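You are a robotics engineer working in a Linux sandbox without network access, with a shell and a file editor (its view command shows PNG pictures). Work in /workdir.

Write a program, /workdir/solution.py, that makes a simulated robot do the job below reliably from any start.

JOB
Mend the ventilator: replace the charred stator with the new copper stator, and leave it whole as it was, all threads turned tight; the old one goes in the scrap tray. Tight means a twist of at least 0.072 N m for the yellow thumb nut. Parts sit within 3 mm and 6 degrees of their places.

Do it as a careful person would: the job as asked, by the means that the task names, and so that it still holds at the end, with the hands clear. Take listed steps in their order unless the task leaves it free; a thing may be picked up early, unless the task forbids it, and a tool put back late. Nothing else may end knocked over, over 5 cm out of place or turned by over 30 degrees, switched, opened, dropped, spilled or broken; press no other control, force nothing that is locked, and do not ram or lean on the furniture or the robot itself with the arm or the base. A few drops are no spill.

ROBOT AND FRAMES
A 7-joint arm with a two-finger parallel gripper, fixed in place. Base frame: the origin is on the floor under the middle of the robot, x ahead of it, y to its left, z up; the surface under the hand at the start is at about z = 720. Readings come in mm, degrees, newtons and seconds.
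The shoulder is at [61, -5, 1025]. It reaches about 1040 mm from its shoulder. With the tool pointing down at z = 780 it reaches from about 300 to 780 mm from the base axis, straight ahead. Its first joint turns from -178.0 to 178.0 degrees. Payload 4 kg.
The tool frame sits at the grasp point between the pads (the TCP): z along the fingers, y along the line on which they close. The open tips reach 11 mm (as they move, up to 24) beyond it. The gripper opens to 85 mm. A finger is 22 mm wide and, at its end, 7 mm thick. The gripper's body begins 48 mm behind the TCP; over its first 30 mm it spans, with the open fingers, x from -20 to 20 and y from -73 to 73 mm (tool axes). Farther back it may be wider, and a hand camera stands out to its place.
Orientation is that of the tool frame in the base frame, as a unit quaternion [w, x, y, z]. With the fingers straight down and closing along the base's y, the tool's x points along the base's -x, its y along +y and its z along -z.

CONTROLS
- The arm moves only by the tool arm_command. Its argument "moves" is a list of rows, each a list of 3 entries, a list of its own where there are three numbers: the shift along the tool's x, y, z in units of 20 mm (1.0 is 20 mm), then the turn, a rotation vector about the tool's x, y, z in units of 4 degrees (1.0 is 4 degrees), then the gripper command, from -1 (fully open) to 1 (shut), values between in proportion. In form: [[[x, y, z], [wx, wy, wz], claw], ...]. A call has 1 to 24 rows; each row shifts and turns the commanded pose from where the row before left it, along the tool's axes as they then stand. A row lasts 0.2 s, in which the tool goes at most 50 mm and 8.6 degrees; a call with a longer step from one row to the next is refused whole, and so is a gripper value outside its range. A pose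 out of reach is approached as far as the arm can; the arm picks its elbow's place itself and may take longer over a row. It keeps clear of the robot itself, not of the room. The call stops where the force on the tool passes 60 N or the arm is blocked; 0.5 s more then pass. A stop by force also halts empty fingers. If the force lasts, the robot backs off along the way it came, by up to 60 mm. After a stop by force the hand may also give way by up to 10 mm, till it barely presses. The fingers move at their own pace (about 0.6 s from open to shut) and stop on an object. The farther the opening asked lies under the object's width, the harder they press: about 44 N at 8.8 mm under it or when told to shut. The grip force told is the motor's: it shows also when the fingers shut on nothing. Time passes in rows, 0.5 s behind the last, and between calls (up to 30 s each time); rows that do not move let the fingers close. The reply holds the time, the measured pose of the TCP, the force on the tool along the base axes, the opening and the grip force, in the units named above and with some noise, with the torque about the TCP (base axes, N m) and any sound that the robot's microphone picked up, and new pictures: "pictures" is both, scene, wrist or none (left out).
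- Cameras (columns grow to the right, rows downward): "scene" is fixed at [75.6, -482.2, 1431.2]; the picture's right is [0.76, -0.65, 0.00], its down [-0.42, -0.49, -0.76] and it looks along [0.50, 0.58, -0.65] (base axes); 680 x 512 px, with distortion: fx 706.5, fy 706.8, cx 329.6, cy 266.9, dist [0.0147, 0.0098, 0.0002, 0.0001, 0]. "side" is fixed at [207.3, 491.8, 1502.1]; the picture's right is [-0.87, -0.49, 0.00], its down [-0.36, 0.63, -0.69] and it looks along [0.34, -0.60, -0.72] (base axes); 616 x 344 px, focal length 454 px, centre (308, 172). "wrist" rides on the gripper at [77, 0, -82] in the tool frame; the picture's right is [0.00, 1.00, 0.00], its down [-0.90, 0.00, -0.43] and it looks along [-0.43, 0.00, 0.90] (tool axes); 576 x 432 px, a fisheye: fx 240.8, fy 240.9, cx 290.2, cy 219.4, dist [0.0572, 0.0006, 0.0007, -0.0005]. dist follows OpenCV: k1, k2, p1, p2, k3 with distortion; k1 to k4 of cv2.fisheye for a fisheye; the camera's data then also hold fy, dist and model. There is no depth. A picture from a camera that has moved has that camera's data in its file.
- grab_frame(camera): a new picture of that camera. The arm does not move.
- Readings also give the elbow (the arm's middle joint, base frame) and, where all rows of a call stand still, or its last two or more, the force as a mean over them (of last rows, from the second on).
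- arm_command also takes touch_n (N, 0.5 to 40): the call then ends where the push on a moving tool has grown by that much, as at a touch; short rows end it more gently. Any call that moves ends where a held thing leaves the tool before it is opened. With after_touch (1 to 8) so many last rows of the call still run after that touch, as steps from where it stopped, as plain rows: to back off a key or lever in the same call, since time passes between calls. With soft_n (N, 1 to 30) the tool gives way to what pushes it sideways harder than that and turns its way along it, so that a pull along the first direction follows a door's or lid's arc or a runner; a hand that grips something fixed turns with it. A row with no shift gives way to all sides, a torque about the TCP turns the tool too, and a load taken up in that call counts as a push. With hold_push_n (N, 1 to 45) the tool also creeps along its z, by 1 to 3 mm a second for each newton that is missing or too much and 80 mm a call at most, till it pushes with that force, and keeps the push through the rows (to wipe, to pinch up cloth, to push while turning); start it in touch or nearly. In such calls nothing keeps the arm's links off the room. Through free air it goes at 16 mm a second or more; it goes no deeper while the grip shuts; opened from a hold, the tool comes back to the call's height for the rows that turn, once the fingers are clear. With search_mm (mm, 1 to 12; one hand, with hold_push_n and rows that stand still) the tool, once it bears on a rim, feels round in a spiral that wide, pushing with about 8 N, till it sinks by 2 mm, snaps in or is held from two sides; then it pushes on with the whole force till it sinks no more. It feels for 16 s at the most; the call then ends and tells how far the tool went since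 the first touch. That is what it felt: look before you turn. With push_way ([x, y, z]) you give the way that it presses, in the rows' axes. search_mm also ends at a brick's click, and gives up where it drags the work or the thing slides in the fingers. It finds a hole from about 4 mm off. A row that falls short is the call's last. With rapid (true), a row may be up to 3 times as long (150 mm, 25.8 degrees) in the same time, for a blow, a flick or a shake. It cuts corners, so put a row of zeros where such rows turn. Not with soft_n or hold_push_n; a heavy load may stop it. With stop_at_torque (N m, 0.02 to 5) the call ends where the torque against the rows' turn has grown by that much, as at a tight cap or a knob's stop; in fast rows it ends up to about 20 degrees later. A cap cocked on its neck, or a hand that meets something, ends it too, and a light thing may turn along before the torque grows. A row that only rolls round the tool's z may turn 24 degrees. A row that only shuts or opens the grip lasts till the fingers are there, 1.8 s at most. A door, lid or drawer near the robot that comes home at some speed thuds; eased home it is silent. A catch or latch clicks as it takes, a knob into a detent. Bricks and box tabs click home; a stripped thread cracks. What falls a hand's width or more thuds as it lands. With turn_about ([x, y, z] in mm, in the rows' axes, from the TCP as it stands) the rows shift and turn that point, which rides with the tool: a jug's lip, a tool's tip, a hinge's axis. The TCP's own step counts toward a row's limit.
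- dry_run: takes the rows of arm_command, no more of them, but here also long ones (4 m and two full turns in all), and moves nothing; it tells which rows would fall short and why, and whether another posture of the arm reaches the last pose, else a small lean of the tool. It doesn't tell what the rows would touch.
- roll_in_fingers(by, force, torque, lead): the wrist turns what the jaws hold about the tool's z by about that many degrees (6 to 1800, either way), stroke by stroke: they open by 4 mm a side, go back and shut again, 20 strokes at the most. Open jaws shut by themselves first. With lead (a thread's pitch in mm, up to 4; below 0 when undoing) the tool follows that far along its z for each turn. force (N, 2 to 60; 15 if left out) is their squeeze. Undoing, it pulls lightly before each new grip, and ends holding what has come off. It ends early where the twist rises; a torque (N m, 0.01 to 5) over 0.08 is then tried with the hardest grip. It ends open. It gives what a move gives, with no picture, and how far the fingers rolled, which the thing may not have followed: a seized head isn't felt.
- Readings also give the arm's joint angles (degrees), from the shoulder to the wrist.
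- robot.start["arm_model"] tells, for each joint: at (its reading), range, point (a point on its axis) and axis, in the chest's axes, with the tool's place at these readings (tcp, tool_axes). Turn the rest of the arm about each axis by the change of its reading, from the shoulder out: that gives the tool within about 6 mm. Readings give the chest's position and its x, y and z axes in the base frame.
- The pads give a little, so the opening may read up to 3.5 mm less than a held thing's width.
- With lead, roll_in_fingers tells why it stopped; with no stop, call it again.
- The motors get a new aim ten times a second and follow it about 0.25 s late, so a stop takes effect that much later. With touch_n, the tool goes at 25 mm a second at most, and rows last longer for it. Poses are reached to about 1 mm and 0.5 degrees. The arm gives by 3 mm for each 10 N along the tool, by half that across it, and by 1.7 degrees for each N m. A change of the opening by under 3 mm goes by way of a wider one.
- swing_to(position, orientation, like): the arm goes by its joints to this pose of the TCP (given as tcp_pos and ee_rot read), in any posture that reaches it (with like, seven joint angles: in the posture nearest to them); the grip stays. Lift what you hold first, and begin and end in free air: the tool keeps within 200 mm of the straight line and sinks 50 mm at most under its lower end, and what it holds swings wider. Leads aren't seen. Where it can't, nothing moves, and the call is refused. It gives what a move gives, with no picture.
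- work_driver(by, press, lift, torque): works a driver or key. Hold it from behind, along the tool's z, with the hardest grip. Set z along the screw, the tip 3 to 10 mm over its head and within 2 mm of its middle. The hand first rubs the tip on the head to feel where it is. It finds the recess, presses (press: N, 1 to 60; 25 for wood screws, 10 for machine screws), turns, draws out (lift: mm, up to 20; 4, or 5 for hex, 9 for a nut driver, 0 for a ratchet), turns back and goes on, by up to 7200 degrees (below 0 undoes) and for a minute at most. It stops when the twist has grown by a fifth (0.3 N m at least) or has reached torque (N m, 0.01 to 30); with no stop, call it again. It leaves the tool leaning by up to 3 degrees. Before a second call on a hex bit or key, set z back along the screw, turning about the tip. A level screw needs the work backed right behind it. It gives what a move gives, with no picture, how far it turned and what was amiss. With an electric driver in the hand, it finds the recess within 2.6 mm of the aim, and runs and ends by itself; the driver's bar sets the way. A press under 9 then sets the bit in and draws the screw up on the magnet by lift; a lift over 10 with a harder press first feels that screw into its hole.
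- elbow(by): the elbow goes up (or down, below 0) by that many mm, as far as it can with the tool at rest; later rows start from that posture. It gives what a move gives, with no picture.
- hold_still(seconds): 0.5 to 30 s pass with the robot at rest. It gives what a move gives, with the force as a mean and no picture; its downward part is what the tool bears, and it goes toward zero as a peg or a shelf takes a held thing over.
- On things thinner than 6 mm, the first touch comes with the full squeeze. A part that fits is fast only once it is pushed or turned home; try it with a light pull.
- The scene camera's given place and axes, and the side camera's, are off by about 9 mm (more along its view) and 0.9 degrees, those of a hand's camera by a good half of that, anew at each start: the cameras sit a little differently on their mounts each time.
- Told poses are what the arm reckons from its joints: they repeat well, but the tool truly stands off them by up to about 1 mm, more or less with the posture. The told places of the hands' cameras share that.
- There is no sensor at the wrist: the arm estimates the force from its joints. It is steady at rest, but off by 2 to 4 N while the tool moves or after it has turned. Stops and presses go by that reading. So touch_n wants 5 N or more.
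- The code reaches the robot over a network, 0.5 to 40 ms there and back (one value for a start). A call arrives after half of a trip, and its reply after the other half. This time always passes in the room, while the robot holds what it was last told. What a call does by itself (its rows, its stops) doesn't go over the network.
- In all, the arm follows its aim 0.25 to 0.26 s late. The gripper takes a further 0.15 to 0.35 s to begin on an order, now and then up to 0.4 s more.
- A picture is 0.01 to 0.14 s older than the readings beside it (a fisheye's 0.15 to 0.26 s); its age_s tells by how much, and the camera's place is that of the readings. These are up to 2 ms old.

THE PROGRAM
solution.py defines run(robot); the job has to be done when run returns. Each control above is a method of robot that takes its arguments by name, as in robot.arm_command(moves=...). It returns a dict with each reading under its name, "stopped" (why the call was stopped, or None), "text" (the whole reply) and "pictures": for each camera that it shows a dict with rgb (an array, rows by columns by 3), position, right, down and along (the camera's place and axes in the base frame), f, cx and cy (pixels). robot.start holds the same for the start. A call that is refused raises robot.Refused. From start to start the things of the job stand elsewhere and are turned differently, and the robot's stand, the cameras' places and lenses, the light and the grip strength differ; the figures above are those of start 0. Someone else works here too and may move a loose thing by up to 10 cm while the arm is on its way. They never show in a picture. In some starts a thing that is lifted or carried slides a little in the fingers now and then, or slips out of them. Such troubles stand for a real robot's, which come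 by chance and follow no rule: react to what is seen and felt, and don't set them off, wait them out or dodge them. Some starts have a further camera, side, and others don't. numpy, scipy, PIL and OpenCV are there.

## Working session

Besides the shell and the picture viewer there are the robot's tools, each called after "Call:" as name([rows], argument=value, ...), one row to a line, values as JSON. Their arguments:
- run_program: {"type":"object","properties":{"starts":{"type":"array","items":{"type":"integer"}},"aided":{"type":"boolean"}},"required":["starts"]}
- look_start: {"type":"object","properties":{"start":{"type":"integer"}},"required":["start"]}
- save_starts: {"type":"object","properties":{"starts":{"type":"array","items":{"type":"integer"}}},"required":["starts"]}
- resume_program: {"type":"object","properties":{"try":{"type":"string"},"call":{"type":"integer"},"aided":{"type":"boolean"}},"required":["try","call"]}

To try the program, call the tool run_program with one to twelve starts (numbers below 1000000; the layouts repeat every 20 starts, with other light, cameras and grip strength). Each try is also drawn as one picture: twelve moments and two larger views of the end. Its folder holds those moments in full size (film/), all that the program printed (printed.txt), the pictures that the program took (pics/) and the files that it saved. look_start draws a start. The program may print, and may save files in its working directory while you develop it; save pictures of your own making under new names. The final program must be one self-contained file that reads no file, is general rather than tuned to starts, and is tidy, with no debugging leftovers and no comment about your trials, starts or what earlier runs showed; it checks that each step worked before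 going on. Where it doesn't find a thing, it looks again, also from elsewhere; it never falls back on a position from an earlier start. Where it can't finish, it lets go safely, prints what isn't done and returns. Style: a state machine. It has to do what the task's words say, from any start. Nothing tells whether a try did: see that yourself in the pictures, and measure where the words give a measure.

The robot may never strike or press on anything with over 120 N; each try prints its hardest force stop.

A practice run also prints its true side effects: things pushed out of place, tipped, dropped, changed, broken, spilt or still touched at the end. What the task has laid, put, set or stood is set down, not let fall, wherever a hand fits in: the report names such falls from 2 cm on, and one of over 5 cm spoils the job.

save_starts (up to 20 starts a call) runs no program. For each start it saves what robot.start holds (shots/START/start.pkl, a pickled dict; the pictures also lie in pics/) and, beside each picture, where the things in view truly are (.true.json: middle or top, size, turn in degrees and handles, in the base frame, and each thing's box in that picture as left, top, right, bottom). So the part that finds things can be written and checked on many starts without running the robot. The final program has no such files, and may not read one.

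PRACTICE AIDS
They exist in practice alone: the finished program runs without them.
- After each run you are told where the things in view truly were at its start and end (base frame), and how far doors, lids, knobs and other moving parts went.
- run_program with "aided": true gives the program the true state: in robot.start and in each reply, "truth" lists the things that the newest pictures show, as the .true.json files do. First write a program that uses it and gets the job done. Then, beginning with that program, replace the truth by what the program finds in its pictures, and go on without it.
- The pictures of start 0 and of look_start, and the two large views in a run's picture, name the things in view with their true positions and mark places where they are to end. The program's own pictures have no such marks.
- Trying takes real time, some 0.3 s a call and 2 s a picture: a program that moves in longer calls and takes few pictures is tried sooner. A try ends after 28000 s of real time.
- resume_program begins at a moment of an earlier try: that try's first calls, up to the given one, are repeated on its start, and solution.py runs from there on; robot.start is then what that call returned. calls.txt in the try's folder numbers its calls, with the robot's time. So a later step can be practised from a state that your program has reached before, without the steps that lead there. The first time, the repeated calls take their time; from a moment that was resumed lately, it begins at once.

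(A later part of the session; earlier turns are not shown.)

Call:
resume_program(try="046_start518", call=299)

```text
start 518: the program ran to its end; ended at 583 s after 0 calls; force stops 0; side effects: none; picture: runs/049_start518/film.png
truly, at the start (base frame, mm): copper stator middle [459.0, 143.0, 739.0], turned -110.0 degrees; small rotor middle [500.0, -35.0, 799.0], turned -90.0 degrees; bearing bridge middle [500.0, -35.0, 801.0], turned -90.0 degrees; brown oil collar middle [500.0, -35.0, 818.0], turned -90.0 degrees; blue impeller middle [500.0, -46.0, 835.0], turned -90.0 degrees; yellow thumb nut middle [523.0, -58.0, 799.0], turned -90.0 degrees; yellow thumb nut middle [477.0, -12.0, 799.0], turned -90.0 degrees; white nose cap middle [500.0, -35.0, 857.0], turned -90.0 degrees; charred stator middle [500.0, -35.0, 777.0], turned -90.0 degrees; scrap top [640.0, -265.0, 724.0], turned -90.0 degrees
truly, at the end (base frame, mm): copper stator middle [459.0, 144.0, 739.0], turned -109.0 degrees; small rotor middle [620.0, 94.0, 785.0], turned -76.0 degrees; bearing bridge middle [582.0, 205.0, 733.0], turned -47.0 degrees; brown oil collar middle [539.0, 105.0, 724.0], turned -78.0 degrees; blue impeller middle [443.0, -255.0, 731.0], turned -123.0 degrees; yellow thumb nut middle [470.0, -157.0, 727.0], turned -86.0 degrees; white nose cap middle [620.0, -126.0, 730.0], turned -102.0 degrees; charred stator middle [640.0, -265.0, 743.0], turned -45.0 degrees; scrap top [640.0, -265.0, 724.0], turned -90.0 degrees; rotor rest middle [620.0, 95.0, 731.0], turned -90.0 degrees; ventilator leaflet middle [794.0, 48.0, 853.0], turned -91.0 degrees
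time_s: 583.3
tcp_pos: [459.5, 143.4, 783.0]
ee_rot: [-0.002, 0.986, -0.169, 0.001]
force: [-1.3, 0.4, -2.4]
mean force: [-1.55, 0.36, -2.22]
wrist_torque: [-0.05, -0.01, 0.05]
grip_width: 10.0
grasp_force: 0.1
joint angles: [-7.5, 45.5, -41.1, 109.4, 44.3, 41.9, -79.2]
elbow: [354.1, -45.8, 1322.0]
joints allow a turn about the tool's z of: [200.0, -280.0]
chest position: [-0.1, 0.2, 1024.8]
chest axes: [[1.0, 0.0, 0.0], [0.0, 1.0, 0.0], [0.0, 0.0, 1.0]]
```

Call:
resume_program(try="046_start522", call=266)

```text
start 522: the program ran to its end; ended at 544 s after 0 calls; force stops 0; side effects: none; picture: runs/050_start522/film.png
truly, at the start (base frame, mm): copper stator middle [669.0, 268.0, 739.0], turned 4.0 degrees; small rotor middle [500.0, 15.0, 799.0], turned -90.0 degrees; bearing bridge middle [500.0, 15.0, 801.0], turned -90.0 degrees; blue impeller middle [500.0, 4.0, 835.0], turned -90.0 degrees; yellow thumb nut middle [477.0, 38.0, 799.0], turned -90.0 degrees; white nose cap middle [500.0, 15.0, 857.0], turned -90.0 degrees; charred stator middle [500.0, 15.0, 777.0], turned -90.0 degrees; scrap top [640.0, -215.0, 724.0], turned -90.0 degrees
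truly, at the end (base frame, mm): copper stator middle [669.0, 268.0, 739.0], turned 4.0 degrees; small rotor middle [619.0, 146.0, 785.0], turned -74.0 degrees; bearing bridge middle [440.0, -215.0, 733.0], turned -142.0 degrees; brown oil collar middle [503.0, -135.0, 724.0], turned -107.0 degrees; blue impeller middle [476.0, 217.0, 731.0], turned -61.0 degrees; yellow thumb nut middle [571.0, -105.0, 727.0], turned -77.0 degrees; yellow thumb nut middle [441.0, -114.0, 727.0], turned -82.0 degrees; white nose cap middle [622.0, -74.0, 730.0], turned -97.0 degrees; charred stator middle [500.0, 15.0, 777.0], turned -90.0 degrees; scrap top [640.0, -215.0, 724.0], turned -90.0 degrees; rotor rest middle [620.0, 145.0, 731.0], turned -90.0 degrees; scrap tray middle [640.0, -215.0, 734.0], turned -90.0 degrees; ventilator leaflet middle [814.0, 15.0, 853.0], turned -90.0 degrees
time_s: 544.0
tcp_pos: [500.1, 15.1, 836.5]
ee_rot: [0.0, 1.0, -0.002, 0.0]
force: [1.0, -0.8, -0.9]
mean force: [1.15, -0.75, -0.86]
wrist_torque: [0.18, 0.04, -0.2]
grip_width: 10.1
grasp_force: 0.0
joint angles: [-34.7, 49.8, -61.3, 103.3, 50.9, 59.6, -47.2]
elbow: [316.2, -188.0, 1300.1]
joints allow a turn about the tool's z of: [230.0, -240.0]
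chest position: [-0.1, -0.1, 1024.9]
chest axes: [[1.0, 0.0, 0.0], [0.0, 1.0, 0.0], [0.0, 0.0, 1.0]]
```

```bash
cd /workdir && cp v/final_solution.py solution.py && md5sum solution.py runs/046_start512/solution.py
```

```text
53fd760040a71f4e912adb23fb8a65c5  solution.py
53fd760040a71f4e912adb23fb8a65c5  runs/046_start512/solution.py
```

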